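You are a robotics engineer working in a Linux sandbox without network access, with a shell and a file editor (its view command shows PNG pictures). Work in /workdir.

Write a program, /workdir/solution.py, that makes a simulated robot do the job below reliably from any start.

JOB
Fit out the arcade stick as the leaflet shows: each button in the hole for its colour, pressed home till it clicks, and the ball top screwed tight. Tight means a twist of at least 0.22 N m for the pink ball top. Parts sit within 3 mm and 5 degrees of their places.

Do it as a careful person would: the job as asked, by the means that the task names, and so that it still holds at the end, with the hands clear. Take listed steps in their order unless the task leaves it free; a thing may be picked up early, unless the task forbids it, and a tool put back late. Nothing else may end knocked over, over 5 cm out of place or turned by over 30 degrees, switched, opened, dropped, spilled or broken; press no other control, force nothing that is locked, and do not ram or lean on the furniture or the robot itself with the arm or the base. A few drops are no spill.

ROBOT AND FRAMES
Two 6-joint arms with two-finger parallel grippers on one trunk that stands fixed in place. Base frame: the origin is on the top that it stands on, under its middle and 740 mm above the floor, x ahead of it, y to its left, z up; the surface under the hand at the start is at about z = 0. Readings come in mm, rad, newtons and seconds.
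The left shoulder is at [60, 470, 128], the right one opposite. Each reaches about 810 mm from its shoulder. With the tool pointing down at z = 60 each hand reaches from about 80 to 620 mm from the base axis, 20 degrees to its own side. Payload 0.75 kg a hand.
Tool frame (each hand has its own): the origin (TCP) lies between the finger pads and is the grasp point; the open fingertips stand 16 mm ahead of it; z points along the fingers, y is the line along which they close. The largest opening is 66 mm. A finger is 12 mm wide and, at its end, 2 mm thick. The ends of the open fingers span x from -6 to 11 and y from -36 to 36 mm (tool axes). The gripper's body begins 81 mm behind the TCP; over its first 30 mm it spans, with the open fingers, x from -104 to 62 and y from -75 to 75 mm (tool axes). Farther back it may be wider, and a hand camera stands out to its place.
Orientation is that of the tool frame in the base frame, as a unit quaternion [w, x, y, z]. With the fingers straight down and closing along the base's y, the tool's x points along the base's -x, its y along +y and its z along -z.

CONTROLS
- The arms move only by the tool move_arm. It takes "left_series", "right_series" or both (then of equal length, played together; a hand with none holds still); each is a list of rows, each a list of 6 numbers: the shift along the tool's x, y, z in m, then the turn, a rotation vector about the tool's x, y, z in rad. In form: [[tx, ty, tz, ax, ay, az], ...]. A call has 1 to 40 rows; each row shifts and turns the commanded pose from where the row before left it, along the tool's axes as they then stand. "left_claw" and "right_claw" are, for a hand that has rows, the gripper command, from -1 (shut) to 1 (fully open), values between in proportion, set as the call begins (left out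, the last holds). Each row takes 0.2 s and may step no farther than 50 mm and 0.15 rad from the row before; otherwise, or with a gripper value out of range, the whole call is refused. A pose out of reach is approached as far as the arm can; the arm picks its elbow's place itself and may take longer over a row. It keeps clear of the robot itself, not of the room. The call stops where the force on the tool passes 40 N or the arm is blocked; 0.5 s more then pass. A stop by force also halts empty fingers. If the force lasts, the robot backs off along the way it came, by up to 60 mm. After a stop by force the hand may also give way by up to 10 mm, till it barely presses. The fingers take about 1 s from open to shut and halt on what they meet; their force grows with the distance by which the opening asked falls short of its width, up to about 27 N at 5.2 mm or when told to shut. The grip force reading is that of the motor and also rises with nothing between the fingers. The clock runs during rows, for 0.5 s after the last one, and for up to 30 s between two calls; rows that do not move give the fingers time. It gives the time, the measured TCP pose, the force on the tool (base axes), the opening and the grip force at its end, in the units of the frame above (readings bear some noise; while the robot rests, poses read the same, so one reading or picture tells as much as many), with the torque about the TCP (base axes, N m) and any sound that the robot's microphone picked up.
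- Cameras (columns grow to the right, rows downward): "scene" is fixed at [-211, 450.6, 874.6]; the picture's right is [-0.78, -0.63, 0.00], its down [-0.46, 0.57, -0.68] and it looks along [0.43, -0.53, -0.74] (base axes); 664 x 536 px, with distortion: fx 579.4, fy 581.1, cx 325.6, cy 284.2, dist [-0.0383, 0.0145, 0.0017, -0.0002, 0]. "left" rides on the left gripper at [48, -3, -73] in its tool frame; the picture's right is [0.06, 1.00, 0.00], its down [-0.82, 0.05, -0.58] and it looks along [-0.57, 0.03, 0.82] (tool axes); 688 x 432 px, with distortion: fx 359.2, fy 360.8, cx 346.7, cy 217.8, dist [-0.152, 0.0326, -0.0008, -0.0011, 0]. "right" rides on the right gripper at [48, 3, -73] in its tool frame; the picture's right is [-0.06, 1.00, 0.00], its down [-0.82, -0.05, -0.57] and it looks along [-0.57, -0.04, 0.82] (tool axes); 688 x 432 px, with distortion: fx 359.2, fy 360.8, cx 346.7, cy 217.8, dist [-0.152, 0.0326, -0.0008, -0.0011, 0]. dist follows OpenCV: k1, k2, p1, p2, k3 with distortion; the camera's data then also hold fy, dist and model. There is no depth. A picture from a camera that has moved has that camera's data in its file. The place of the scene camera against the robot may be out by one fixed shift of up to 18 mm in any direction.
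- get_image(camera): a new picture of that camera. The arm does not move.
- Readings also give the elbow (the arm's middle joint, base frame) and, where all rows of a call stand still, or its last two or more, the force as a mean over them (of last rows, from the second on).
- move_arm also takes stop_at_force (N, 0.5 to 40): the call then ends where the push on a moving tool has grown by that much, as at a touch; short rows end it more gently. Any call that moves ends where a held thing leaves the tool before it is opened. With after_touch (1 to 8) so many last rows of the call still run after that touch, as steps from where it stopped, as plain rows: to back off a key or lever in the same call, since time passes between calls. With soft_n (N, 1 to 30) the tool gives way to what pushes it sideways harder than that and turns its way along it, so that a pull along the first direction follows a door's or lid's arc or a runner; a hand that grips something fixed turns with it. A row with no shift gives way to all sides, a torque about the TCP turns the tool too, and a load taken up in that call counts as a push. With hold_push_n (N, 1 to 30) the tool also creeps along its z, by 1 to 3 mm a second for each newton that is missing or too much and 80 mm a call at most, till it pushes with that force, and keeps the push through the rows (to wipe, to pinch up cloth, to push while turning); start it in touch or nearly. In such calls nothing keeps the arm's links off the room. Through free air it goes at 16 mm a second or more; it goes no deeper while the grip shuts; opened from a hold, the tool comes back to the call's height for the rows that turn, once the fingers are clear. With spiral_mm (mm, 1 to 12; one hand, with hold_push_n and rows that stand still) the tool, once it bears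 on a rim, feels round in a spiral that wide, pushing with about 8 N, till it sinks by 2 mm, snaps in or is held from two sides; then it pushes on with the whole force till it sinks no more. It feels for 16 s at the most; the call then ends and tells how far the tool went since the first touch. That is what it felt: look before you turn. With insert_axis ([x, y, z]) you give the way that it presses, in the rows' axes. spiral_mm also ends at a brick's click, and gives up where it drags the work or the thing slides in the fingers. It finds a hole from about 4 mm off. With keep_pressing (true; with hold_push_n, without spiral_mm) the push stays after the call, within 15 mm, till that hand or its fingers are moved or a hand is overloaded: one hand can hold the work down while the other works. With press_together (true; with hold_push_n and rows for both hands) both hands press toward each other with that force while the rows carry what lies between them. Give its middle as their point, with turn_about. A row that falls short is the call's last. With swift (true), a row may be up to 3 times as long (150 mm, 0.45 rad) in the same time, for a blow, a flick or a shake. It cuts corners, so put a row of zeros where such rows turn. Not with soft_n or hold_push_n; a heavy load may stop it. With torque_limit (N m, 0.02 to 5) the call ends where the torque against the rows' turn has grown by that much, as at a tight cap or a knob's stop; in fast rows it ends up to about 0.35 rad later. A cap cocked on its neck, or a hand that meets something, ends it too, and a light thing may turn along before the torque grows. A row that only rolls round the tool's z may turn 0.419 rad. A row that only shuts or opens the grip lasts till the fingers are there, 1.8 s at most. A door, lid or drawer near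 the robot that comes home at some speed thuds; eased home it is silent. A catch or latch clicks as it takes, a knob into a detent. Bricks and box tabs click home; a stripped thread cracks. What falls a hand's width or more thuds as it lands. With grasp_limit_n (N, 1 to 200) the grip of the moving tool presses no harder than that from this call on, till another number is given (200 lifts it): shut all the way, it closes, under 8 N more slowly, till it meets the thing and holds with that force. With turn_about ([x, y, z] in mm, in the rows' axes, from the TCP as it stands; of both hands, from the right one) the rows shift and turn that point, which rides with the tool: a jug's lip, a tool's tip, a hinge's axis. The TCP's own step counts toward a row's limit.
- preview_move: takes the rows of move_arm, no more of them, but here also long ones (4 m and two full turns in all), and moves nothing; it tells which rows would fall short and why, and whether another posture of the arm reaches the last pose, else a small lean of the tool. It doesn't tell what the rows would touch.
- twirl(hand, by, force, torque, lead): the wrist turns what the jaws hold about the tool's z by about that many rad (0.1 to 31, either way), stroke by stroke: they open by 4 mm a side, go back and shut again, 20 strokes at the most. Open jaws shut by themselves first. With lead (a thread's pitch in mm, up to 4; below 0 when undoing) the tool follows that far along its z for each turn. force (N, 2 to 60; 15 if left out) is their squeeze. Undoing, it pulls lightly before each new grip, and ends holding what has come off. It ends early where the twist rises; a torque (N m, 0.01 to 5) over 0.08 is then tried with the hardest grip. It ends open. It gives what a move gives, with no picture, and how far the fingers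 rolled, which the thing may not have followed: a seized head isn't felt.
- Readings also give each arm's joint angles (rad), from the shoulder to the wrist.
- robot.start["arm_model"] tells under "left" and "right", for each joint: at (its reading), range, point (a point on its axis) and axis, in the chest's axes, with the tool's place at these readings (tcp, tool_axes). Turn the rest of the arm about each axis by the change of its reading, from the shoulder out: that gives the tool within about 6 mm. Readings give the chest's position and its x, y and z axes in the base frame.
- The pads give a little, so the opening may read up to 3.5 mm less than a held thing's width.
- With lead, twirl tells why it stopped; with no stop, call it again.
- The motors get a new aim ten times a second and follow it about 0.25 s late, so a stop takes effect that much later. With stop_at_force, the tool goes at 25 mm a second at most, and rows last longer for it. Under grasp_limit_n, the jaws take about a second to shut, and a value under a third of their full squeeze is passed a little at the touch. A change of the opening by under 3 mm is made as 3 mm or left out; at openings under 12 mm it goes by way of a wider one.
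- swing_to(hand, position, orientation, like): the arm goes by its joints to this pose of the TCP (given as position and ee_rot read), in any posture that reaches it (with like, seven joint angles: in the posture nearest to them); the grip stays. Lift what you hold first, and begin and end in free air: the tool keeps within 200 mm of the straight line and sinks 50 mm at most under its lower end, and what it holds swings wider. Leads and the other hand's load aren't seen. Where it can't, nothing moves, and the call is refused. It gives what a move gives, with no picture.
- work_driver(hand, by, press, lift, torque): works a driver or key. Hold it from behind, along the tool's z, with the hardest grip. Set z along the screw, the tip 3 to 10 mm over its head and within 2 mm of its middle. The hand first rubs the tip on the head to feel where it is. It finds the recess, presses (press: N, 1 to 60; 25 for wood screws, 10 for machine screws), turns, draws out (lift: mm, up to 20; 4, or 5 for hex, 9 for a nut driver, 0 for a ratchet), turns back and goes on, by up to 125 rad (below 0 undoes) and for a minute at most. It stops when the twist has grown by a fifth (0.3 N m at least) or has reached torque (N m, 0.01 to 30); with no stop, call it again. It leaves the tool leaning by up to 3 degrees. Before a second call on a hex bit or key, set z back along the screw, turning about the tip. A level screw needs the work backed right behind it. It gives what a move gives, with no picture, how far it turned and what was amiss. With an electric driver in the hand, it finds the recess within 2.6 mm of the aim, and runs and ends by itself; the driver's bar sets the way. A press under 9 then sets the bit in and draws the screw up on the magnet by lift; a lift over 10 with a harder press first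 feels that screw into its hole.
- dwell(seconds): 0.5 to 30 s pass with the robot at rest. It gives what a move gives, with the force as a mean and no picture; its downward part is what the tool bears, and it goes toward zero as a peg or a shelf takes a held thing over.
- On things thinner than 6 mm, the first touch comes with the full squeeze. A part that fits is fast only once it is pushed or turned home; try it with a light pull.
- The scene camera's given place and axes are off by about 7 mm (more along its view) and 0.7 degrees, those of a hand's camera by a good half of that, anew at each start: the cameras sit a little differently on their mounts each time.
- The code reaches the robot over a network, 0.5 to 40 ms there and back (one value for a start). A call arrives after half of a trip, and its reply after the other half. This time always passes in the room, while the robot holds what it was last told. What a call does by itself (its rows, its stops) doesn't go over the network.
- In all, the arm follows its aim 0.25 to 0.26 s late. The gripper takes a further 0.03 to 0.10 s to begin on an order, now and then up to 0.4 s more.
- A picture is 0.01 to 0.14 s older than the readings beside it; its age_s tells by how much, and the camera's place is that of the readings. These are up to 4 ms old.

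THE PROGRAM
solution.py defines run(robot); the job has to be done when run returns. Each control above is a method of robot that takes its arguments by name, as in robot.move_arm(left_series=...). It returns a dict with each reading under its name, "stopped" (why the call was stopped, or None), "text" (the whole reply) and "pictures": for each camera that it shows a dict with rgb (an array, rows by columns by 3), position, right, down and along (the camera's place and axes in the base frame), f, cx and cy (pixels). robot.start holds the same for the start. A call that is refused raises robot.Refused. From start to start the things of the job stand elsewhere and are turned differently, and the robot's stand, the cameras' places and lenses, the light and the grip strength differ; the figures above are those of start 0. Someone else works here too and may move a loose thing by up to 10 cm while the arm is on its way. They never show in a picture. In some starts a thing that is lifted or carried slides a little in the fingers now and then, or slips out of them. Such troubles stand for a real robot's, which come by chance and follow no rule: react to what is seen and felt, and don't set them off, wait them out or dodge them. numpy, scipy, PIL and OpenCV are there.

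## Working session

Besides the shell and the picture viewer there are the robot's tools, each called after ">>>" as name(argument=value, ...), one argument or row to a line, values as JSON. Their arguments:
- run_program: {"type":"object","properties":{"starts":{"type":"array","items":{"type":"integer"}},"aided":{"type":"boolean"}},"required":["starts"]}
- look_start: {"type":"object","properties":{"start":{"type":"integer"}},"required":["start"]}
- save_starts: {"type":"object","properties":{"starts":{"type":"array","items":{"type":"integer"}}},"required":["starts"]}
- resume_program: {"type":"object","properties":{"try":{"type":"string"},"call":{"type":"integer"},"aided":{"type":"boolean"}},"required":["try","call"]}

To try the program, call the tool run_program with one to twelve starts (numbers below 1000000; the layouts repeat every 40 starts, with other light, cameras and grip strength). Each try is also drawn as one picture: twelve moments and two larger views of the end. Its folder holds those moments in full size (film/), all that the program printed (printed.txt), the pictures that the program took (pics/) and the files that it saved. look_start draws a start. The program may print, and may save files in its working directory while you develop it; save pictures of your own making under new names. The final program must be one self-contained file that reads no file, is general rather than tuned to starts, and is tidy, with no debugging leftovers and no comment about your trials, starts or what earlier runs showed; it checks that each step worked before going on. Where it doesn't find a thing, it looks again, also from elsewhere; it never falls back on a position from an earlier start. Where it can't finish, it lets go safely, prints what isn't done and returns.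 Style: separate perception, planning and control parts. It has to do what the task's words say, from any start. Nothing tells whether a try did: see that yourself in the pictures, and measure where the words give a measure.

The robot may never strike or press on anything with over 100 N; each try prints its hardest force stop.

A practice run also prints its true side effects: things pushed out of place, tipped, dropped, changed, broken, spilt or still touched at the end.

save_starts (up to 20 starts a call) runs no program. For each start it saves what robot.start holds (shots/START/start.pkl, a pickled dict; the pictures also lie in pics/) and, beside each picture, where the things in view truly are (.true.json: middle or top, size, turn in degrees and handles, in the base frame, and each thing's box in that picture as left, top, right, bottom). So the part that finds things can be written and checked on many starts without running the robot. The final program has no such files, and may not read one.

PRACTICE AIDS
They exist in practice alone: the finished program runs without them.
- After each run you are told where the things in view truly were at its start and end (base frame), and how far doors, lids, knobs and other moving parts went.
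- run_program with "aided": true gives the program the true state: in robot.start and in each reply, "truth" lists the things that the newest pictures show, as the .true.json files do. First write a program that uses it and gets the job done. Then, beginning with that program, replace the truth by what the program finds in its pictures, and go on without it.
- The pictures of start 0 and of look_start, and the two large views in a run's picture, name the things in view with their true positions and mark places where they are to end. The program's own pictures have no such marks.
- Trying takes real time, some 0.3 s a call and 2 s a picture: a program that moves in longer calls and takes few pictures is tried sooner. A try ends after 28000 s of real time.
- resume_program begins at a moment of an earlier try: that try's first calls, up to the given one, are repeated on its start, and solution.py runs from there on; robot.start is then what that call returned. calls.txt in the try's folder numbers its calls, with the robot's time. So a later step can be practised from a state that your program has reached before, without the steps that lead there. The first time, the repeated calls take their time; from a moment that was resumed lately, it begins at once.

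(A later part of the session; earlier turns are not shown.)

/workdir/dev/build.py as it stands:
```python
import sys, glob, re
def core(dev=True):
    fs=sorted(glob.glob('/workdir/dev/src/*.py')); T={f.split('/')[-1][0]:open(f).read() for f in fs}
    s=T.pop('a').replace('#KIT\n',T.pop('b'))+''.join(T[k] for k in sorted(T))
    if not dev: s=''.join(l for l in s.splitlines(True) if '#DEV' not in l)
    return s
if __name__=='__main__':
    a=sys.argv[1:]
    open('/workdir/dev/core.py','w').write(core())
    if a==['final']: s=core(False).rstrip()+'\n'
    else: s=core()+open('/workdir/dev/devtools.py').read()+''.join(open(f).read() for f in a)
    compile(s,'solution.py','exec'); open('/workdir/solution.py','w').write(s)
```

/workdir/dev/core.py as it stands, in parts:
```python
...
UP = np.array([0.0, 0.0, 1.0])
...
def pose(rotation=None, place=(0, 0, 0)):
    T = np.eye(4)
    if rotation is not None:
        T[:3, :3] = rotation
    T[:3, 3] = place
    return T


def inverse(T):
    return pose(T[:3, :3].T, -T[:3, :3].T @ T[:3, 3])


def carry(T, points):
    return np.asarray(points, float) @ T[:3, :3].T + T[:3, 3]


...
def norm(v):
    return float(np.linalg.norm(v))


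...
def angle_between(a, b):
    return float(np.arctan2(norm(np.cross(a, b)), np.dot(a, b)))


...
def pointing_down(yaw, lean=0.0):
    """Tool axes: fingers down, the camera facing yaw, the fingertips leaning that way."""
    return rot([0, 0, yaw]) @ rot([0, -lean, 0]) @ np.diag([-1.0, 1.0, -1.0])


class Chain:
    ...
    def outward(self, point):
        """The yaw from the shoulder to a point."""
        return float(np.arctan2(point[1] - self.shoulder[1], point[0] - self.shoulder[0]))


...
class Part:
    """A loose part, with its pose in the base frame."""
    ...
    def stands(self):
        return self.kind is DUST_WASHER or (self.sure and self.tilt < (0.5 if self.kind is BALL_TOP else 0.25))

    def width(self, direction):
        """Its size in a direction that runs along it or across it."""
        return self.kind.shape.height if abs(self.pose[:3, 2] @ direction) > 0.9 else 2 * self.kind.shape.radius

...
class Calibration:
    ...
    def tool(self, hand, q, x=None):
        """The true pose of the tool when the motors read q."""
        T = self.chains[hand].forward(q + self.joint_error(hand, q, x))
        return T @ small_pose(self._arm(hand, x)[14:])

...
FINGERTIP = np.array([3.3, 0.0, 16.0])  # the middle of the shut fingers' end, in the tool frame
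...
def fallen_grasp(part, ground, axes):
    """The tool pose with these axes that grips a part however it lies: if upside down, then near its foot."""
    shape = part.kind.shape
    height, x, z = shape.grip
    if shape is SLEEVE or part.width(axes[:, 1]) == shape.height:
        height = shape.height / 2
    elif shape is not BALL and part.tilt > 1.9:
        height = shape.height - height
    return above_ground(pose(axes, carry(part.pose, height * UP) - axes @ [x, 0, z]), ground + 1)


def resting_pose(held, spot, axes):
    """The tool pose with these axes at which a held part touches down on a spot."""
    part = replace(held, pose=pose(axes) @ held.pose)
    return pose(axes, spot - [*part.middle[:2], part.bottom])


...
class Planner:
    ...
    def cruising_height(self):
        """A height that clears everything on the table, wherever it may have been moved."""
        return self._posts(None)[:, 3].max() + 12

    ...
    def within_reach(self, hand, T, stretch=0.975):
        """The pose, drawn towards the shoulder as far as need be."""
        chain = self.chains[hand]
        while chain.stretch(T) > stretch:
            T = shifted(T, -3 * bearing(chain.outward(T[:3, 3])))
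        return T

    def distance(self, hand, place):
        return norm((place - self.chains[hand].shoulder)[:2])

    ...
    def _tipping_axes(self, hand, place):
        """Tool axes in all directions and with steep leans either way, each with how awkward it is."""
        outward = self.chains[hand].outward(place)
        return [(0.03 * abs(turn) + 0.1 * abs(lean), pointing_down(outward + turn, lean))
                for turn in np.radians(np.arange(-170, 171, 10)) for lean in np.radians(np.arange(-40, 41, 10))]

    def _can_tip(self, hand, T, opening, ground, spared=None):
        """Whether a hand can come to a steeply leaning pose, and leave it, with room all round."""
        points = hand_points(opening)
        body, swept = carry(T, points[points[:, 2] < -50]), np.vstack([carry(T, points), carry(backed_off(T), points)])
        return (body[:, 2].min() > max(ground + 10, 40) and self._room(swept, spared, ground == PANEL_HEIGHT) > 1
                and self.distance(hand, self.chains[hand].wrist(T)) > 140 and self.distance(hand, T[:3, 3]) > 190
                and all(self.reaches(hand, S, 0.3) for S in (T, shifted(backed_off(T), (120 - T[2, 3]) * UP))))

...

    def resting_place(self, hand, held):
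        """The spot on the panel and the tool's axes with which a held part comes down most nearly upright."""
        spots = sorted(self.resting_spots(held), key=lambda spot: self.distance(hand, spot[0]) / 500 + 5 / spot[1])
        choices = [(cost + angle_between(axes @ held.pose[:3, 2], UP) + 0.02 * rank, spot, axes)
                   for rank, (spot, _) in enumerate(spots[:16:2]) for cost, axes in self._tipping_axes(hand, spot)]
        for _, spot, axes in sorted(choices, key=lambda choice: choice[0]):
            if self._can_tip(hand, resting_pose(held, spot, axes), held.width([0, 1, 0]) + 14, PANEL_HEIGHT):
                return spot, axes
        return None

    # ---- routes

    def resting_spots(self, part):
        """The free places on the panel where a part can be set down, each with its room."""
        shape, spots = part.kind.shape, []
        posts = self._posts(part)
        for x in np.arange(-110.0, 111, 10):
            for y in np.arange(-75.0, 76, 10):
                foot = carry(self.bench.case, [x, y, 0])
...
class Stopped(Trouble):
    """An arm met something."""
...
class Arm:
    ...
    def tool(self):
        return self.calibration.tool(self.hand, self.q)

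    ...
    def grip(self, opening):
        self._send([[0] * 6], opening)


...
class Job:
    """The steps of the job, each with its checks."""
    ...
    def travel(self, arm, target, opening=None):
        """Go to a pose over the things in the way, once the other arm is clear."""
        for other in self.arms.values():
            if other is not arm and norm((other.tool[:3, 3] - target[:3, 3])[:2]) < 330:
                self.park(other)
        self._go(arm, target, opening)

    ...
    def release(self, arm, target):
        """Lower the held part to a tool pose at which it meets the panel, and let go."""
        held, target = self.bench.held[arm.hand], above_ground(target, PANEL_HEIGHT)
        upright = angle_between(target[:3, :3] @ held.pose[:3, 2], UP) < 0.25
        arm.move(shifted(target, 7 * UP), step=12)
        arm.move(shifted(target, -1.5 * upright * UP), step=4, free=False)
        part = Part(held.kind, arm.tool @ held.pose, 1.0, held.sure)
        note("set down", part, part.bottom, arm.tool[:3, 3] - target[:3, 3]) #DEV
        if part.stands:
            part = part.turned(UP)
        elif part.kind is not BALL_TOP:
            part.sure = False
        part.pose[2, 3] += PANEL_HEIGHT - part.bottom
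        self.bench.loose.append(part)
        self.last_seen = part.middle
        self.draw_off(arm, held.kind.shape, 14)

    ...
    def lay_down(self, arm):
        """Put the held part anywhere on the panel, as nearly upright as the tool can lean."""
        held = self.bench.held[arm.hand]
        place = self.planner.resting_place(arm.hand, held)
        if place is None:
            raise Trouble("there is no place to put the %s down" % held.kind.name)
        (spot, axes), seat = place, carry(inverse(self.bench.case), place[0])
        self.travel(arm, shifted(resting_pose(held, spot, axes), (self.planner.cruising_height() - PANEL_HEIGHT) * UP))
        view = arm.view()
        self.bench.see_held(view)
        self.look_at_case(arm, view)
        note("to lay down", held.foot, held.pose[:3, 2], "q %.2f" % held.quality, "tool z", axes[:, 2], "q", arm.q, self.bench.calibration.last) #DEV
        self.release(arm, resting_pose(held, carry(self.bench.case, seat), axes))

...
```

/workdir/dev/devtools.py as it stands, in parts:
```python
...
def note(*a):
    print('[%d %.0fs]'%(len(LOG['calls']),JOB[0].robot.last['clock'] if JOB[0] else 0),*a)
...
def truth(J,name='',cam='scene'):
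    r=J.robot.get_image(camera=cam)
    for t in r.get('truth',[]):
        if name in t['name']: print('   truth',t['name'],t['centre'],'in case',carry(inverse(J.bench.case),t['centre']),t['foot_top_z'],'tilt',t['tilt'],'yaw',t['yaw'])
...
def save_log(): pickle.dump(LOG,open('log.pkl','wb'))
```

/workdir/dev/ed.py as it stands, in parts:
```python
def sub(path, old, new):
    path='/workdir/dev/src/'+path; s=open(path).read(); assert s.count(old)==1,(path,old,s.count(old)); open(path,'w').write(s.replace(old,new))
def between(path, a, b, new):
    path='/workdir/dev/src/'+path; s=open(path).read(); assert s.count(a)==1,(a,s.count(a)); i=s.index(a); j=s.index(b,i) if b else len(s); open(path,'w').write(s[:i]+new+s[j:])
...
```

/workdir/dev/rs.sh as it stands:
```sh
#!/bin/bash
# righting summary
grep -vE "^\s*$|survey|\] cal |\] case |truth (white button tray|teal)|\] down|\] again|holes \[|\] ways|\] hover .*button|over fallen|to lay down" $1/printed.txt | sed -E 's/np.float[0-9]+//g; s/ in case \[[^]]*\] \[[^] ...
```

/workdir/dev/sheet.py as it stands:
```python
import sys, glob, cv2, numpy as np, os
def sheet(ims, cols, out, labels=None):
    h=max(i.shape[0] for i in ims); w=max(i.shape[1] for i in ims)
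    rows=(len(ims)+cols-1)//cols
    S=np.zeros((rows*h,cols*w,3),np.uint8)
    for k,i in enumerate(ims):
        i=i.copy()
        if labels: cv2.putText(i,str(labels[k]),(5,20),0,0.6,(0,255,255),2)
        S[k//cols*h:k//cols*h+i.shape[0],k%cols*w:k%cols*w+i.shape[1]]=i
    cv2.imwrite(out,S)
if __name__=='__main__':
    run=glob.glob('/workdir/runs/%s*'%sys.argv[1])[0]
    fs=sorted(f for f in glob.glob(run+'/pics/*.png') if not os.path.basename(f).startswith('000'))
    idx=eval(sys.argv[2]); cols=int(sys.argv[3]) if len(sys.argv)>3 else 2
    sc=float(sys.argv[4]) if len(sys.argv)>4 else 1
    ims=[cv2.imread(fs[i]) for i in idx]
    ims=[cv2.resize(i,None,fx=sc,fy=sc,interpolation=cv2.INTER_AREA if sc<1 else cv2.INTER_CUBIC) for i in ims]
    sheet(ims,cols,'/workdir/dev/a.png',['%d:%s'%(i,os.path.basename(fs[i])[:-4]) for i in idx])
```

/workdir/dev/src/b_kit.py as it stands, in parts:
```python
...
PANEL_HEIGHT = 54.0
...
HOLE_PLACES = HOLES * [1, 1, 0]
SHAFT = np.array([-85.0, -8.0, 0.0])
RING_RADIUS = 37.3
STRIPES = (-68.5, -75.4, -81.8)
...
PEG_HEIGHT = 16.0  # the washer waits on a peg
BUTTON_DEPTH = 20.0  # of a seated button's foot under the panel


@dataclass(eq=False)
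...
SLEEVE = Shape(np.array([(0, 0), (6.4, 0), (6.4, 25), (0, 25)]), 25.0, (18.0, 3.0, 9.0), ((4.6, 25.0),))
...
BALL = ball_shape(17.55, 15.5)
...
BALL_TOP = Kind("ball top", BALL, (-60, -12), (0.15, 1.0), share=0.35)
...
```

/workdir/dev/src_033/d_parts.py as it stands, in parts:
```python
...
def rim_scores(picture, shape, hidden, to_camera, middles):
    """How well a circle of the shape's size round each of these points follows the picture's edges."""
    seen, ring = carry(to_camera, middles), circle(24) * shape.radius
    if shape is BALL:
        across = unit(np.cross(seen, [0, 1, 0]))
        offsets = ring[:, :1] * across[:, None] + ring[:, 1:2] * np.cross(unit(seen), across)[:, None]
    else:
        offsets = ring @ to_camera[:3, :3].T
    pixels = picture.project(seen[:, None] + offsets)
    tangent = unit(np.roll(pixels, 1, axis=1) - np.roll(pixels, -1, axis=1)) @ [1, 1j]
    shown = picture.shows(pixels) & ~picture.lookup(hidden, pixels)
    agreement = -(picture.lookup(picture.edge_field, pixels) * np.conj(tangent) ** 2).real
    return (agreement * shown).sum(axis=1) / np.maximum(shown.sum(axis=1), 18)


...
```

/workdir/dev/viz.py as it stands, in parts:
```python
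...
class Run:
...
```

```bash
cd /workdir; for s in 10 14; do echo "#### $s"; dev/rs.sh runs/037_start$s 140; done
```

```text
#### 10
[22 49s] trouble list index out of range
[28 60s] gripped 32.0
[30 67s] === DROPPED green button
 truth green button [282.0, -216.0, 70.0] tilt 84
 truth green button [300.0, -380.0, 18.0] tilt 0
[35 76s] toppled? [green button [ 270.2 -226.8 68.2] q0.86 FALLEN? 84 axis [0.77 0.63 0.1 ]]
[41 101s] examined green button [ 270.1 -225.7 68.6] q0.83 FALLEN 84 axis [0.76 0.64 0.1 ]
 truth green button [282.0, -216.0, 70.0] tilt 84
 truth green button [300.0, -380.0, 18.0] tilt 0
[47 126s] gripped 31.7
[51 136s] set down green button [ 265.5 -231.3 54.5] q1.00 53.14171173325961 [ 0.23 -0.05 -0.92]
 truth green button [270.0, -230.0, 68.0] tilt 0
[56 142s] === RESULT green button None
 truth green button [270.0, -230.0, 68.0] tilt 0
 truth green button [300.0, -380.0, 18.0] tilt 0
[57 142s] trouble list index out of range
[59 148s] hover ball top [344. 219.2 3.4] q1.00 moved [ 4.28 -6.59 -0.11]
[62 154s] gripped 33.5
[65 164s] === DROPPED ball top
 truth pink ball top [287.0, -94.0, 72.0] tilt 56
[70 172s] toppled? []
[73 184s] hover ball top [286.4 -97.4 55.9] q1.00 moved [-0.85 -0.18 -0.47]
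[79 202s] examined ball top [284.9 -97.9 87.1] q0.96 FALLEN? 180 axis [-0. 0. -1.]
 truth pink ball top [287.0, -94.0, 72.0] tilt 56
[84 215s] gripped 33.4
[88 225s] set down ball top [ 342.7 -235.8 75.5] q1.00 FALLEN? 100 axis [-0.84 -0.5 -0.18] 55.08257781761226 [ 1.13 -1.26 1.09]
 truth pink ball top [331.0, -240.0, 70.0] tilt 108
[97 244s] examined ball top [ 323.7 -262.2 76.3] q0.97 FALLEN 107 axis [ 0.23 0.92 -0.31]
 truth pink ball top [331.0, -240.0, 70.0] tilt 108
[103 256s] gripped 33.4
[106 264s] SURPRISE [ 0. -0. 0.04 -0. -0.04] 4.576354671800513
[107 266s] set down ball top [ 319.1 -244.9 58.4] q1.00 54.495728093411955 [-0.32 -0.64 0.49]
 truth pink ball top [353.0, -233.0, 70.0] tilt 108
[112 272s] hover ball top [ 349.2 -238.3 54.9] q1.00 moved [22.43 5.02 0.85]
Trouble: the ball top has rolled over
[118 290s] examined ball top [ 333.4 -241.2 76.4] q0.98 FALLEN 110 axis [ 0.92 0.15 -0.36]
 truth pink ball top [353.0, -233.0, 70.0] tilt 108
[124 304s] gripped 33.4
[127 313s] SURPRISE [-0. 0. -0. -0.02 0. 0.03] 2.2846108913386853
[128 315s] set down ball top [ 308.9 -278.2 59.2] q1.00 FALLEN 29 axis [0.23 0.43 0.87] 55.20815407748057 [ 0.2 -1.49 1.19]
 truth pink ball top [328.0, -246.0, 70.0] tilt 108
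Trouble: the ball top is not where it was
[139 340s] examined None
 truth pink ball top [328.0, -246.0, 70.0] tilt 108
Trouble: the ball top is not where it was
[144 353s] hover ball top [ 324.2 -252.1 54.8] q1.00 moved [-0.52 0.96 0.15]
Trouble: the ball top has rolled over
[150 370s] examined ball top [ 318.5 -267.2 75.9] q0.95 FALLEN 108 axis [ 0.31 0.9 -0.32]
 truth pink ball top [328.0, -246.0, 70.0] tilt 108
[155 381s] gripped 33.5
[159 391s] set down ball top [ 309.3 -275. 59. ] q1.00 55.1006352584391 [0.54 1.08 1.06]
 truth pink ball top [332.0, -247.0, 70.0] tilt 108
[164 398s] hover ball top [ 328. -252.4 54.8] q1.00 moved [14.65 15.9 0.78]
Trouble: the ball top has rolled over
[164 398s] === RESULT ball top the ball top has rolled over
 truth pink ball top [332.0, -247.0, 70.0] tilt 108
 .
#### 14
[22 52s] hover shaft sleeve [337.6 137.2 3.7] q1.00 moved [ 3.65 -1.99 3.78]
[24 56s] gripped 11.8
[27 65s] << heard: thud
[27 65s] === DROPPED shaft sleeve
 truth shaft sleeve [190.0, -30.0, 6.0] tilt 90
[32 74s] toppled? [shaft sleeve [396.9 -48.4 5.9] q0.60 FALLEN? 58 axis [ 0.35 -0.78 0.52]]
[39 103s] examined None
 truth shaft sleeve [190.0, -30.0, 6.0] tilt 90
Trouble: the shaft sleeve is not where it was
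[84 194s] toppled? [shaft sleeve [357. 3.7 14. ] q0.73 FALLEN? 101 axis [-0.19 -0.96 -0.21]]
[90 239s] examined None
 truth shaft sleeve [190.0, -30.0, 6.0] tilt 90
Trouble: the shaft sleeve is not where it was
[135 328s] toppled? [shaft sleeve [ 443. -125.2 10.3] q0.64 FALLEN? 91 axis [ 0.24 -0.97 -0.03]]
[141 373s] examined None
 truth shaft sleeve [190.0, -30.0, 6.0] tilt 90
Trouble: the shaft sleeve is not where it was
[186 463s] toppled? [shaft sleeve [381.7 78.2 8.9] q0.68 FALLEN? 90 axis [ 0.81 0.59 -0.01]]
[192 511s] examined None
 truth shaft sleeve [190.0, -30.0, 6.0] tilt 90
Trouble: the shaft sleeve is not where it was
[238 601s] toppled? [shaft sleeve [ 210.3 -497.9 17.8] q0.70 FALLEN? 85 axis [-0.1 0.99 0.08]]
[244 647s] examined shaft sleeve [ 213.7 -497.3 2.4] q0.65 FALLEN 85 axis [-0.29 0.96 0.08]
 truth shaft sleeve [190.0, -30.0, 6.0] tilt 90
Trouble: there is no way to grip the shaft sleeve
[245 647s] === RESULT shaft sleeve there is no way to grip the shaft sleeve
 truth shaft sleeve [190.0, -30.0, 6.0] tilt 90
[250 660s] gripped 31.8
[252 667s] << heard: thud
[252 667s] === DROPPED green button
 truth green button [375.0, -405.0, 18.0] tilt 0
 truth green button [227.0, -202.0, 14.0] tilt 0
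[257 675s] toppled? [green button [ 216.4 -211.7 48.6] q0.64 FALLEN? 6 axis [-0.09 -0.07 0.99]]
Trouble: the case is not where it was
[271 718s] examined None
 truth green button [375.0, -405.0, 18.0] tilt 0
 truth green button [227.0, -202.0, 14.0] tilt 0
Trouble: the green button is not where it was
[274 726s] === RESULT green button None
 truth green button [375.0, -405.0, 18.0] tilt 0
 truth green button [227.0, -202.0, 14.0] tilt 0
[279 736s] gripped 25.9
[281 743s] === DROPPED small orange button
 truth small orange button [302.0, 207.0, 19.0] tilt 147
[286 750s] toppled? []
[288 762s] toppled? [small orange button [307.6 219.9 31. ] q0.87 FALLEN? 141 axis [-0.38 -0.49 -0.79]]
Trouble: the small orange button is not where it was
[294 783s] examined small orange button [308. 219.1 31.3] q0.87 FALLEN 142 axis [-0.37 -0.48 -0.79]
 truth small orange button [303.0, 208.0, 19.0] tilt 141
[299 802s] gripped 22.2
[304 816s] set down small orange button [ 272.3 -119. 68. ] q1.00 FALLEN 85 axis [ 0.38 -0.92 0.07] 56.05157279964566 [-0.1 0.37 1.96]
 truth small orange button [281.0, -136.0, 67.0] tilt 84
[314 840s] examined small orange button [ 279.3 -119.2 66.4] q0.86 FALLEN 84 axis [ 0.36 -0.93 0.1 ]
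 truth small orange button [281.0, -136.0, 67.0] tilt 84
[320 860s] gripped 25.9
[324 870s] set down small orange button [ 289. -177.9 55.4] q1.00 54.22925034922778 [-1.26 1.09 0.17]
 truth small orange button [285.0, -181.0, 68.0] tilt 0
[329 876s] === RESULT small orange button None
 truth small orange button [285.0, -181.0, 68.0] tilt 0
[332 881s] hover ball top [328.7 288.9 2.9] q1.00 moved [-7.55 -0.94 -1.81]
[334 885s] gripped 32.9
[337 894s] === DROPPED ball top
 truth pink ball top [336.0, 20.0, 62.0] tilt 111
[342 902s] toppled? []
[354 935s] toppled? []
Trouble: the ball top is not where it was
[401 1028s] toppled? []
[403 1035s] toppled? []
Trouble: the ball top is not where it was
[451 1134s] toppled? []
[453 1141s] toppled? []
Trouble: the ball top is not where it was
[500 1233s] toppled? []
[500 1233s] === RESULT ball top no ball top is to be seen
 .
```

```bash
cd /workdir; cat dev/viz.py; python3 dev/viz.py runs/037_start3 "[174,175,30,32]" 2
```

```text
import sys,pickle,glob; sys.path.insert(0,'/workdir/dev')
from core import *
from sheet import sheet
np.set_printoptions(precision=2,suppress=True,linewidth=190)
K={k.name:k for k in KINDS}
class Run:
    def __init__(s,run):
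        s.dir=glob.glob('/workdir/runs/%s*'%run)[0]; s.L=pickle.load(open(s.dir+'/log.pkl','rb')); s.calls=s.L['calls']; s.tints={}
        s.chains={h:Chain(s.L['model'][h],np.array([0,0,128.])) for h in HANDS}; s.views={v['call']:v for v in s.L['views']}
        files=[f for f in sorted(glob.glob(s.dir+'/pics/*.png'),key=lambda f:int(f.split('/')[-1].split('_')[0])) if '/000_' not in f]
        shots=[n for n,c in enumerate(s.calls,1) if c[0]=='get_image']; s.file=dict(zip(shots[::-1],files[::-1]))
    def rgb(s,n): return cv2.imread(s.file[n])[...,::-1].copy()
    def at(s,n):
        """bench and view as they were just before picture n was used"""
        v=s.views[n]; b=Bench(s.chains); b.calibration.x=v['x'].copy(); b.calibration.covariance=v['P'].copy()
        b.seated={k:K[m] for k,m in v['seated'].items()}; b.stack=[K[m] for m in v['stack']]; b.loose=[Part(K[m],T.copy()) for m,T in v['loose']]
        if v['held']: b.held[v['hand']]=Part(K[v['held'][0]],v['held'][1].copy())
        data=dict(f=v['f'][0],fy=v['f'][1],cx=v['c'][0],cy=v['c'][1],dist=v['dist'],right=[1,0,0],down=[0,1,0],along=[0,0,1],position=[0,0,0])
        if 'tint' not in v:
            if v['hand'] not in s.tints: s.tints[v['hand']]=finger_tint(Picture(dict(data,rgb=cv2.imread('/workdir/shots/%s/pics/000_%s.png'%(s.dir.split('start')[1],v['hand']))[...,::-1].copy())),66,inverse(b.calibration.mount(v['hand'])))
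            v['tint']=s.tints[v['hand']]
        pic=Picture(dict(data,rgb=s.rgb(n)),v['tint'])
        return b,View(v['hand'],v['q'],v['gap'],pic)
    def show(s,ns,cols=3,crop=(0,688,0,432,0.7)):
        sheet([cv2.resize(s.rgb(n)[crop[2]:crop[3],crop[0]:crop[1],::-1],None,fx=crop[4],fy=crop[4],interpolation=cv2.INTER_CUBIC if crop[4]>=1 else cv2.INTER_AREA) for n in ns],cols,'/workdir/dev/a.png',[str(n) for n in ns])
def crop(pic,px,marks,size=480,gamma=1.0,pad=12):
    c=(px.max(0)+px.min(0))/2; half=(px.max(0)-px.min(0)).max()/2+pad; s=size/2/half
    M=np.array([[s,0,size/2-s*c[0]],[0,s,size/2-s*c[1]]]); im=cv2.warpAffine(pic.rgb[...,::-1].copy(),M,(size,size),flags=cv2.INTER_CUBIC)
    im=(255*(im/255.)**gamma).astype(np.uint8)
    for pts,col in marks:
        for q in pts: cv2.circle(im,tuple(((M[:,:2]@q+M[:,2])*16).round().astype(int).tolist()),22,col,-1,cv2.LINE_AA,4)
    return im
def overlay(pic,shape,T,hidden=None,reach=2,**k):
    px=pic.project(carry(T,contour(shape,inverse(T)[:3,3])[0])); m=[(px,(0,255,255))]
    if hidden is not None: m.append((part_edges(pic,shape,hidden,T,reach).pixels,(255,0,255)))
    return crop(pic,px,m,**k)
if __name__=='__main__':
    a=sys.argv; Run(a[1]).show(list(eval(a[2])),int(a[3]) if len(a)>3 else 3,*([eval(a[4])] if len(a)>4 else []))Traceback (most recent call last):
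  File "/workdir/dev/viz.py", line 38, in <module>
    a=sys.argv; Run(a[1]).show(list(eval(a[2])),int(a[3]) if len(a)>3 else 3,*([eval(a[4])] if len(a)>4 else []))
                ~~~^^^^^^
  File "/workdir/dev/viz.py", line 8, in __init__
    s.dir=glob.glob('/workdir/runs/%s*'%run)[0]; s.L=pickle.load(open(s.dir+'/log.pkl','rb')); s.calls=s.L['calls']; s.tints={}
          ~~~~~~~~~~~~~~~~~~~~~~~~~~~~~~~~~~^^^
IndexError: list index out of range
```

```bash
cd /workdir; python3 - <<'E'
import sys; sys.path.insert(0,'dev')
from viz import *
r=Run('037_start3'); print([n for n in r.views if 165<n<185])
r=Run('037_start6'); print([n for n in r.views if 200<n<212])
E
python3 dev/viz.py 037_start3 "[169,175]" 2 "(0,688,0,432,1)"
```

```text
[168, 175, 178, 180, 182]
[201, 208, 211]Traceback (most recent call last):
  File "/workdir/dev/viz.py", line 38, in <module>
    a=sys.argv; Run(a[1]).show(list(eval(a[2])),int(a[3]) if len(a)>3 else 3,*([eval(a[4])] if len(a)>4 else []))
                ~~~~~~~~~~~~~~^^^^^^^^^^^^^^^^^^^^^^^^^^^^^^^^^^^^^^^^^^^^^^^^^^^^^^^^^^^^^^^^^^^^^^^^^^^^^^^^^^^
  File "/workdir/dev/viz.py", line 25, in show
    sheet([cv2.resize(s.rgb(n)[crop[2]:crop[3],crop[0]:crop[1],::-1],None,fx=crop[4],fy=crop[4],interpolation=cv2.INTER_CUBIC if crop[4]>=1 else cv2.INTER_AREA) for n in ns],cols,'/workdir/dev/a.png',[str(n) for n in ns])
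                      ~~~~~^^^
  File "/workdir/dev/viz.py", line 12, in rgb
    def rgb(s,n): return cv2.imread(s.file[n])[...,::-1].copy()
                                    ~~~~~~^^^
KeyError: 169
```

View /workdir/dev/a.png

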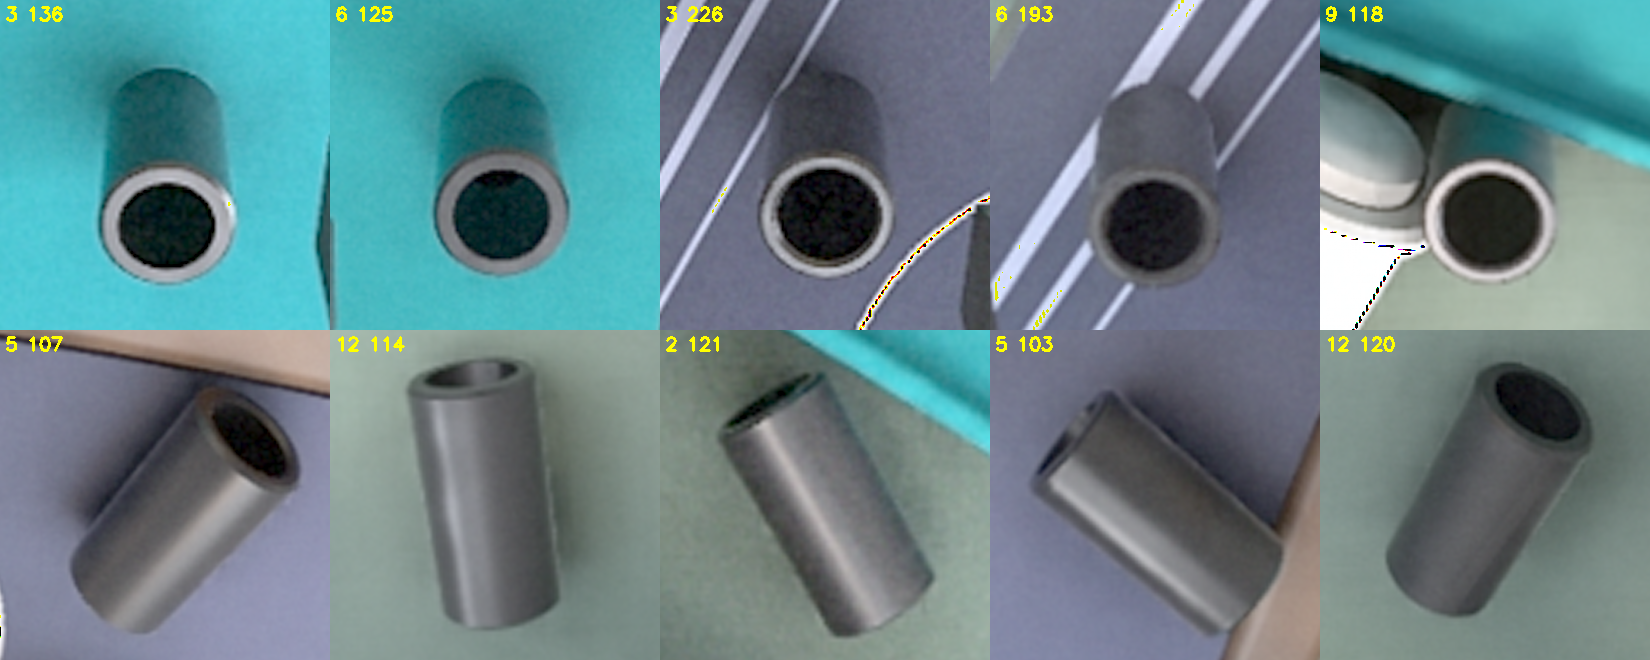

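```bash
cd /workdir/dev; python3 - <<'E'
from ed import *
sub(B,'''SHAFT = np.array([-85.0, -8.0, 0.0])
''','''NEST = HOLE_PLACES[[4, 5, 8, 9]].mean(axis=0)  # between these four buttons the ball top cannot roll
SHAFT = np.array([-85.0, -8.0, 0.0])
''')
sub(D,'''(self.sure and self.tilt < (0.5 if self.kind is BALL_TOP else 0.25))''','''(self.sure and self.tilt < STEADY_TILT)''')
sub(B,'''BUTTON_DEPTH = 20.0  # of a seated button's foot under the panel
''','''BUTTON_DEPTH = 20.0  # of a seated button's foot under the panel
STEADY_TILT = 0.25  # a part that is let go with less tilt comes to stand
''')
sub(G,'''    if shape is SLEEVE or part.width(axes[:, 1]) == shape.height:
        height = shape.height / 2
    elif shape is not BALL and part.tilt > 1.9:
''','''    if shape is BALL:
        x, z = FINGERTIP[0], FINGERTIP[2] - 4.5
    elif shape is SLEEVE or part.width(axes[:, 1]) == shape.height:
        height = shape.height / 2
    elif part.tilt > 1.9:
''')
between(G,'''    def resting_place(self, hand, held):''','''    # ---- routes''','''    def _most_upright(self, hand, held, spots):
        """The spot and the tool's axes with which a held part comes down most nearly upright, and its tilt there."""
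        choices = [(cost + 0.02 * rank, angle_between(axes @ held.pose[:3, 2], UP), spot, axes)
                   for rank, spot in enumerate(spots) for cost, axes in self._tipping_axes(hand, spot)]
        for _, tilt, spot, axes in sorted(choices, key=lambda choice: choice[0] + choice[1]):
            if self._can_tip(hand, resting_pose(held, spot, axes), held.width([0, 1, 0]) + 14, PANEL_HEIGHT):
                return spot, axes, tilt
        return None

    def resting_place(self, hand, held):
        """The spot on the panel, the tool's axes and the tilt with which to put a held part down, or None.

        A ball top that would not come to stand goes into the nest.
        """
        spots = sorted(self.resting_spots(held), key=lambda spot: self.distance(hand, spot[0]) / 500 + 5 / spot[1])
        place = self._most_upright(hand, held, [spot for spot, _ in spots[:16:2]])
        if held.kind is BALL_TOP and (place is None or place[2] > STEADY_TILT):
            return self._most_upright(hand, held, [carry(self.bench.case, NEST)]) or place
        return place

''')
sub(I,'''        upright = angle_between(target[:3, :3] @ held.pose[:3, 2], UP) < 0.25
''','''        upright = angle_between(target[:3, :3] @ held.pose[:3, 2], UP) < STEADY_TILT
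''')
sub(I,'''        part = Part(held.kind, arm.tool @ held.pose, 1.0, held.sure)
''','''        part = replace(held, pose=arm.tool @ held.pose, quality=1.0)
''')
sub(I,'''        elif part.kind is not BALL_TOP:
            part.sure = False
''','''        elif norm((part.middle - carry(self.bench.case, NEST))[:2]) > 5:
            part.sure = False
''')
sub(I,'''        (spot, axes), seat = place, carry(inverse(self.bench.case), place[0])
''','''        (spot, axes, _), seat = place, carry(inverse(self.bench.case), place[0])
''')
E
cat ed.py; python3 lint.py
cat > e17.py <<'E'
_carry_to=Job.carry_to
def run(robot):
    """the whole job, with some parts let go on their way"""
    rng=np.random.default_rng(int(robot.start['right_position'][0]*10)+SEED); todo=list(DROPS(rng))
    def carry_to(J,arm,seat):
        held=J.bench.held[arm.hand]
        if held.kind in todo:
            todo.remove(held.kind)
            here=arm.tool[:3,3]; at=here+rng.uniform(0.0,0.9)*(carry(J.bench.case,seat)-here); at[2]=J.planner.cruising_height()+rng.uniform(5,25)
            lean=rng.choice([0.0,0.75]) if held.kind is not BALL_TOP else 0.9
            J.travel(arm,J.planner.within_reach(arm.hand,pose(pointing_down(arm.chain.outward(at)+rng.uniform(-.5,.5),lean),at),0.93))
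            arm.grip(60); arm.grip(0)
            note('=== DROPPED',held.kind.name); truth(J,held.kind.name.split()[-2])
            raise Stopped('dropped')
        return _carry_to(J,arm,seat)
    Job.carry_to=carry_to
    try:
        _run(robot); truth(JOB[0])
    except Exception: traceback.print_exc(file=sys.stdout)
    finally: save_log(); print(' '*2100+'.')
E
sed -i '1i _run=run\nSEED=0\nDROPS=lambda rng:[BALL_TOP,[SHAFT_SLEEVE,DUST_WASHER,RED,WHITE,BLUE][rng.integers(5)]]' e17.py
cd ..; python3 dev/build.py dev/e17.py
```

```text
def sub(path, old, new):
    path='/workdir/dev/src/'+path; s=open(path).read(); assert s.count(old)==1,(path,old,s.count(old)); open(path,'w').write(s.replace(old,new))
def between(path, a, b, new):
    path='/workdir/dev/src/'+path; s=open(path).read(); assert s.count(a)==1,(a,s.count(a)); i=s.index(a); j=s.index(b,i) if b else len(s); open(path,'w').write(s[:i]+new+s[j:])
B,C,D,E_,F,G,H,I='b_kit.py c_vision.py d_parts.py e_case.py f_bench.py g_plan.py h_arm.py i_job.py'.split()
2306 lines; long: []
unused ['run']
unknown set()
```

>>> run_program(
  starts=[3,6,10,14],
  aided=true,
)

```text
start 3: the program ran to its end; ended at 1530 s after 808 calls; force stops 0; side effects: none; picture: runs/038_start3/film.png
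truly, at the start (base frame, mm): arcade stick case middle [281.0, -64.0, 44.0], turned -96.0 degrees; shaft sleeve middle [323.0, 162.0, 17.0], turned -94.0 degrees; dust washer middle [328.0, 237.0, 17.0], turned -94.0 degrees; red arcade button middle [300.0, -355.0, 18.0], turned -90.0 degrees; yellow arcade button middle [225.0, -280.0, 18.0], turned -90.0 degrees; green arcade button middle [375.0, -355.0, 18.0], turned -90.0 degrees; blue arcade button middle [225.0, -430.0, 18.0], turned -90.0 degrees; yellow arcade button middle [300.0, -430.0, 18.0], turned -90.0 degrees; blue arcade button middle [375.0, -280.0, 18.0], turned -90.0 degrees; red arcade button middle [225.0, -355.0, 18.0], turned -90.0 degrees; green arcade button middle [300.0, -280.0, 18.0], turned -90.0 degrees; small white button middle [228.0, 243.0, 18.0], turned -94.0 degrees; small orange button middle [223.0, 168.0, 18.0], turned -94.0 degrees; small white button middle [233.0, 318.0, 18.0], turned -94.0 degrees; pink ball top middle [333.0, 312.0, 20.0], turned -94.0 degrees; purple t-shirt middle [592.0, 438.0, 44.0], its own corners (two of the hem, then the upper outer ends) [[498.0, 430.0, 3.0], [602.0, 456.0, 2.0], [511.0, 309.0, 12.0], [523.0, 497.0, 1.0]], the middle of its top edge [702.0, 406.0, 5.0], 12% lying open
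truly, at the end (base frame, mm): arcade stick case middle [281.0, -64.0, 44.0], turned -96.0 degrees; shaft sleeve middle [281.0, 21.0, 67.0], turned -107.0 degrees; dust washer middle [293.0, 96.0, 8.0], turned 124.0 degrees; red arcade button middle [278.0, -52.0, 48.0], turned -55.0 degrees; yellow arcade button middle [238.0, -48.0, 48.0], turned -74.0 degrees; green arcade button middle [233.0, -159.0, 48.0], turned -48.0 degrees; blue arcade button middle [273.0, -163.0, 48.0], turned -45.0 degrees; yellow arcade button middle [287.0, -90.0, 48.0], turned -42.0 degrees; blue arcade button middle [247.0, -86.0, 48.0], turned -60.0 degrees; red arcade button middle [244.0, -123.0, 48.0], turned -62.0 degrees; green arcade button middle [284.0, -127.0, 48.0], turned -70.0 degrees; small white button middle [337.0, -169.0, 48.0], turned -106.0 degrees; small orange button middle [340.0, -132.0, 48.0], turned -96.0 degrees; small white button middle [344.0, -96.0, 48.0], turned -115.0 degrees; pink ball top middle [331.0, 314.0, 20.0], turned -94.0 degrees; white button tray middle [315.0, -360.0, 6.0], turned -90.0 degrees
0, -132.0, 48.0] in case [61.54 69.58 -6.  ] [34.0, 62.0] tilt 0 yaw -96.0
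   truth small white button [344.0, -96.0, 48.0] in case [25.32 69.93 -6.  ] [34.0, 62.0] tilt 0 yaw -115.0
   truth pink ball top [331.0, 314.0, 20.0] in case [-381.28   15.69  -34.  ] [4.0, 37.0] tilt 0 yaw -94.0
   truth white button tray [315.0, -360.0, 6.0] in case [290.9   67.67 -48.  ] [0.0, 12.0] tilt 0 yaw -90.0
                                                                                                                                                                                                                                                                                                                                                                                                                                                                                                                                                                                                                                                                                                                                                                                                                                                                                                                                                                                                                                                                                                                                                                                                                                                                                                                                                                                                                                                                                                                                                                                                                                                                                                                                                                                                                                                                                                                                                                                                                                                                                                                                                             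                       .

start 6: the program ran to its end; ended at 918 s after 460 calls; force stops 0; side effects: none; picture: runs/038_start6/film.png
truly, at the start (base frame, mm): arcade stick case middle [289.0, -59.0, 44.0], turned 15.0 degrees; shaft sleeve middle [350.0, 175.0, 17.0], turned -88.0 degrees; dust washer middle [347.0, 250.0, 17.0], turned -88.0 degrees; red arcade button middle [314.0, -383.0, 18.0], turned 132.0 degrees; yellow arcade button middle [220.0, -287.0, 18.0], turned -90.0 degrees; green arcade button middle [370.0, -362.0, 18.0], turned -90.0 degrees; blue arcade button middle [220.0, -437.0, 18.0], turned -90.0 degrees; yellow arcade button middle [295.0, -437.0, 18.0], turned -90.0 degrees; blue arcade button middle [370.0, -287.0, 18.0], turned -90.0 degrees; red arcade button middle [220.0, -362.0, 18.0], turned -90.0 degrees; green arcade button middle [295.0, -287.0, 18.0], turned -90.0 degrees; small white button middle [247.0, 246.0, 18.0], turned -88.0 degrees; small orange button middle [250.0, 171.0, 18.0], turned -88.0 degrees; small white button middle [244.0, 321.0, 18.0], turned -88.0 degrees; pink ball top middle [344.0, 325.0, 20.0], turned -88.0 degrees; white button tray middle [310.0, -367.0, 6.0], turned -90.0 degrees
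truly, at the end (base frame, mm): arcade stick case middle [289.0, -59.0, 44.0], turned 15.0 degrees; shaft sleeve middle [209.0, -89.0, 67.0], turned 140.0 degrees; dust washer middle [209.0, -90.0, 55.0], turned -128.0 degrees; red arcade button middle [278.0, -66.0, 48.0], turned 177.0 degrees; yellow arcade button middle [289.0, -105.0, 48.0], turned -83.0 degrees; green arcade button middle [394.0, -70.0, 48.0], turned -59.0 degrees; blue arcade button middle [384.0, -32.0, 48.0], turned -47.0 degrees; yellow arcade button middle [311.0, -44.0, 48.0], turned -41.0 degrees; blue arcade button middle [321.0, -83.0, 48.0], turned -67.0 degrees; red arcade button middle [357.0, -73.0, 48.0], turned -69.0 degrees; green arcade button middle [347.0, -34.0, 48.0], turned -67.0 degrees; small white button middle [367.0, 30.0, 48.0], turned -92.0 degrees; small orange button middle [332.0, 21.0, 48.0], turned -84.0 degrees; small white button middle [296.0, 11.0, 48.0], turned -117.0 degrees; pink ball top middle [335.0, -57.0, 70.0], turned 24.0 degrees; white button tray middle [310.0, -367.0, 6.0], turned -90.0 degrees
332.0, 21.0, 48.0] in case [61.86 67.06 -6.  ] [34.0, 62.0] tilt 0 yaw -84.0
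   truth small white button [296.0, 11.0, 48.0] in case [24.5  66.69 -6.  ] [34.0, 62.0] tilt 0 yaw -117.0
   truth pink ball top [335.0, -57.0, 70.0] in case [44.63 -9.07 16.  ] [49.0, 91.0] tilt 106 yaw 24.0
   truth white button tray [310.0, -367.0, 6.0] in case [ -59.54 -302.11  -48.  ] [0.0, 12.0] tilt 0 yaw -90.0
                                                                                                                                                                                                                                                                                                                                                                                                                                                                                                                                                                                                                                                                                                                                                                                                                                                                                                                                                                                                                                                                                                                                                                                                                                                                                                                                                                                                                                                                                                                                                                                                                                                                                                                                                                                                                                                                                                                                                                                                                                                                                                                                                               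                     .

start 10: the program ran to its end; ended at 1076 s after 516 calls; force stops 0; side effects: none; picture: runs/038_start10/film.png
truly, at the start (base frame, mm): arcade stick case middle [258.0, -161.0, 44.0], turned 152.0 degrees; shaft sleeve middle [350.0, 74.0, 17.0], turned -85.0 degrees; dust washer middle [344.0, 148.0, 17.0], turned -85.0 degrees; red arcade button middle [287.0, -454.0, 18.0], turned 91.0 degrees; yellow arcade button middle [225.0, -380.0, 18.0], turned -90.0 degrees; green arcade button middle [375.0, -455.0, 18.0], turned -90.0 degrees; blue arcade button middle [225.0, -530.0, 18.0], turned -90.0 degrees; yellow arcade button middle [300.0, -530.0, 18.0], turned -90.0 degrees; blue arcade button middle [375.0, -380.0, 18.0], turned -90.0 degrees; red arcade button middle [225.0, -455.0, 18.0], turned -90.0 degrees; green arcade button middle [300.0, -380.0, 18.0], turned -90.0 degrees; small white button middle [244.0, 140.0, 18.0], turned -85.0 degrees; small orange button middle [250.0, 66.0, 18.0], turned -85.0 degrees; small white button middle [238.0, 215.0, 18.0], turned -85.0 degrees; white button tray middle [315.0, -460.0, 6.0], turned -90.0 degrees; purple t-shirt middle [592.0, 338.0, 44.0], its own corners (two of the hem, then the upper outer ends) [[498.0, 330.0, 3.0], [602.0, 356.0, 2.0], [511.0, 209.0, 12.0], [523.0, 397.0, 1.0]], the middle of its top edge [702.0, 306.0, 5.0], 12% lying open
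truly, at the end (base frame, mm): arcade stick case middle [258.0, -161.0, 44.0], turned 152.0 degrees; shaft sleeve middle [337.0, -194.0, 67.0], turned -111.0 degrees; dust washer middle [338.0, -193.0, 55.0], turned -111.0 degrees; red arcade button middle [270.0, -163.0, 48.0], turned 144.0 degrees; yellow arcade button middle [232.0, -157.0, 48.0], turned -56.0 degrees; green arcade button middle [188.0, -81.0, 48.0], turned -20.0 degrees; blue arcade button middle [169.0, -116.0, 48.0], turned 7.0 degrees; yellow arcade button middle [289.0, -127.0, 48.0], turned -21.0 degrees; blue arcade button middle [250.0, -122.0, 48.0], turned -39.0 degrees; red arcade button middle [217.0, -104.0, 48.0], turned -34.0 degrees; green arcade button middle [199.0, -140.0, 48.0], turned -33.0 degrees; small white button middle [139.0, -173.0, 48.0], turned 130.0 degrees; small orange button middle [172.0, -190.0, 48.0], turned -105.0 degrees; small white button middle [205.0, -208.0, 48.0], turned -120.0 degrees; pink ball top middle [223.0, -130.0, 72.0], turned -81.0 degrees; white button tray middle [315.0, -460.0, 6.0], turned -90.0 degrees
0.0, 48.0] in case [62.04 61.48 -6.  ] [34.0, 62.0] tilt 0 yaw -105.0
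   truth small white button [205.0, -208.0, 48.0] in case [24.46 61.73 -6.  ] [34.0, 62.0] tilt 0 yaw -120.0
   truth pink ball top [223.0, -130.0, 72.0] in case [ 45.48 -15.51  18.  ] [44.0, 100.0] tilt 38 yaw -81.0
   truth white button tray [315.0, -460.0, 6.0] in case [-191.64  231.75  -48.  ] [0.0, 12.0] tilt 0 yaw -90.0
                                                                                                                                                                                                                                                                                                                                                                                                                                                                                                                                                                                                                                                                                                                                                                                                                                                                                                                                                                                                                                                                                                                                                                                                                                                                                                                                                                                                                                                                                                                                                                                                                                                                                                                                                                                                                                                                                                                                                                                                                                                                                                                                                        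                            .

start 14: the program ran to its end; ended at 128 s after 69 calls; force stops 0; side effects: none; picture: runs/038_start14/film.png
truly, at the start (base frame, mm): arcade stick case middle [239.0, -107.0, 44.0], turned 98.0 degrees; dust washer middle [334.0, 209.0, 17.0], turned -88.0 degrees; red arcade button middle [300.0, -405.0, 18.0], turned -90.0 degrees; yellow arcade button middle [225.0, -330.0, 18.0], turned -90.0 degrees; green arcade button middle [375.0, -405.0, 18.0], turned -90.0 degrees; blue arcade button middle [225.0, -480.0, 18.0], turned -90.0 degrees; yellow arcade button middle [300.0, -480.0, 18.0], turned -90.0 degrees; blue arcade button middle [375.0, -330.0, 18.0], turned -90.0 degrees; red arcade button middle [225.0, -405.0, 18.0], turned -90.0 degrees; green arcade button middle [300.0, -330.0, 18.0], turned -90.0 degrees; small white button middle [234.0, 206.0, 18.0], turned -88.0 degrees; small orange button middle [236.0, 131.0, 18.0], turned -88.0 degrees; small white button middle [232.0, 281.0, 18.0], turned -88.0 degrees; pink ball top middle [332.0, 284.0, 20.0], turned -88.0 degrees; white button tray middle [315.0, -410.0, 6.0], turned -90.0 degrees; purple t-shirt middle [592.0, 388.0, 44.0], its own corners (two of the hem, then the upper outer ends) [[498.0, 380.0, 3.0], [602.0, 406.0, 2.0], [511.0, 259.0, 12.0], [523.0, 447.0, 1.0]], the middle of its top edge [702.0, 356.0, 5.0], 12% lying open
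truly, at the end (base frame, mm): arcade stick case middle [239.0, -107.0, 44.0], turned 98.0 degrees; shaft sleeve middle [336.0, 134.0, 17.0], turned -88.0 degrees; dust washer middle [334.0, 209.0, 17.0], turned -88.0 degrees; red arcade button middle [300.0, -405.0, 18.0], turned -90.0 degrees; yellow arcade button middle [225.0, -330.0, 18.0], turned -90.0 degrees; green arcade button middle [375.0, -405.0, 18.0], turned -90.0 degrees; blue arcade button middle [225.0, -480.0, 18.0], turned -90.0 degrees; yellow arcade button middle [300.0, -480.0, 18.0], turned -90.0 degrees; blue arcade button middle [375.0, -330.0, 18.0], turned -90.0 degrees; red arcade button middle [225.0, -405.0, 18.0], turned -90.0 degrees; green arcade button middle [300.0, -330.0, 18.0], turned -90.0 degrees; small white button middle [188.0, -64.0, 68.0], turned -98.0 degrees; small white button middle [232.0, 281.0, 18.0], turned -88.0 degrees; pink ball top middle [332.0, 284.0, 20.0], turned -88.0 degrees; white button tray middle [315.0, -410.0, 6.0], turned -90.0 degrees; teal lever tray middle [294.0, 208.0, 11.0], turned -88.0 degrees
 281.0, 18.0] in case [384.01 -40.79 -36.  ] [4.0, 32.0] tilt 0 yaw -88.0
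   truth pink ball top [332.0, 284.0, 20.0] in case [ 373.38 -140.27  -34.  ] [4.0, 37.0] tilt 0 yaw -88.0
   truth white button tray [315.0, -410.0, 6.0] in case [-311.86  -29.03  -48.  ] [0.0, 12.0] tilt 0 yaw -90.0
   truth teal lever tray [294.0, 208.0, 11.0] in case [303.26 -92.28 -43.  ] [0.0, 21.0] tilt 0 yaw -88.0
                                                                                                                                                                                                                                                                                                                                                                                                                                                                                                                                                                                                                                                                                                                                                                                                                                                                                                                                                                                                                                                                                                                                                                                                                                                                                                                                                                                                                                                                                                                                                                                                                                                                                                                                                                                                                                                                                                                                                                                                                                                                                                                                                            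                        .
```

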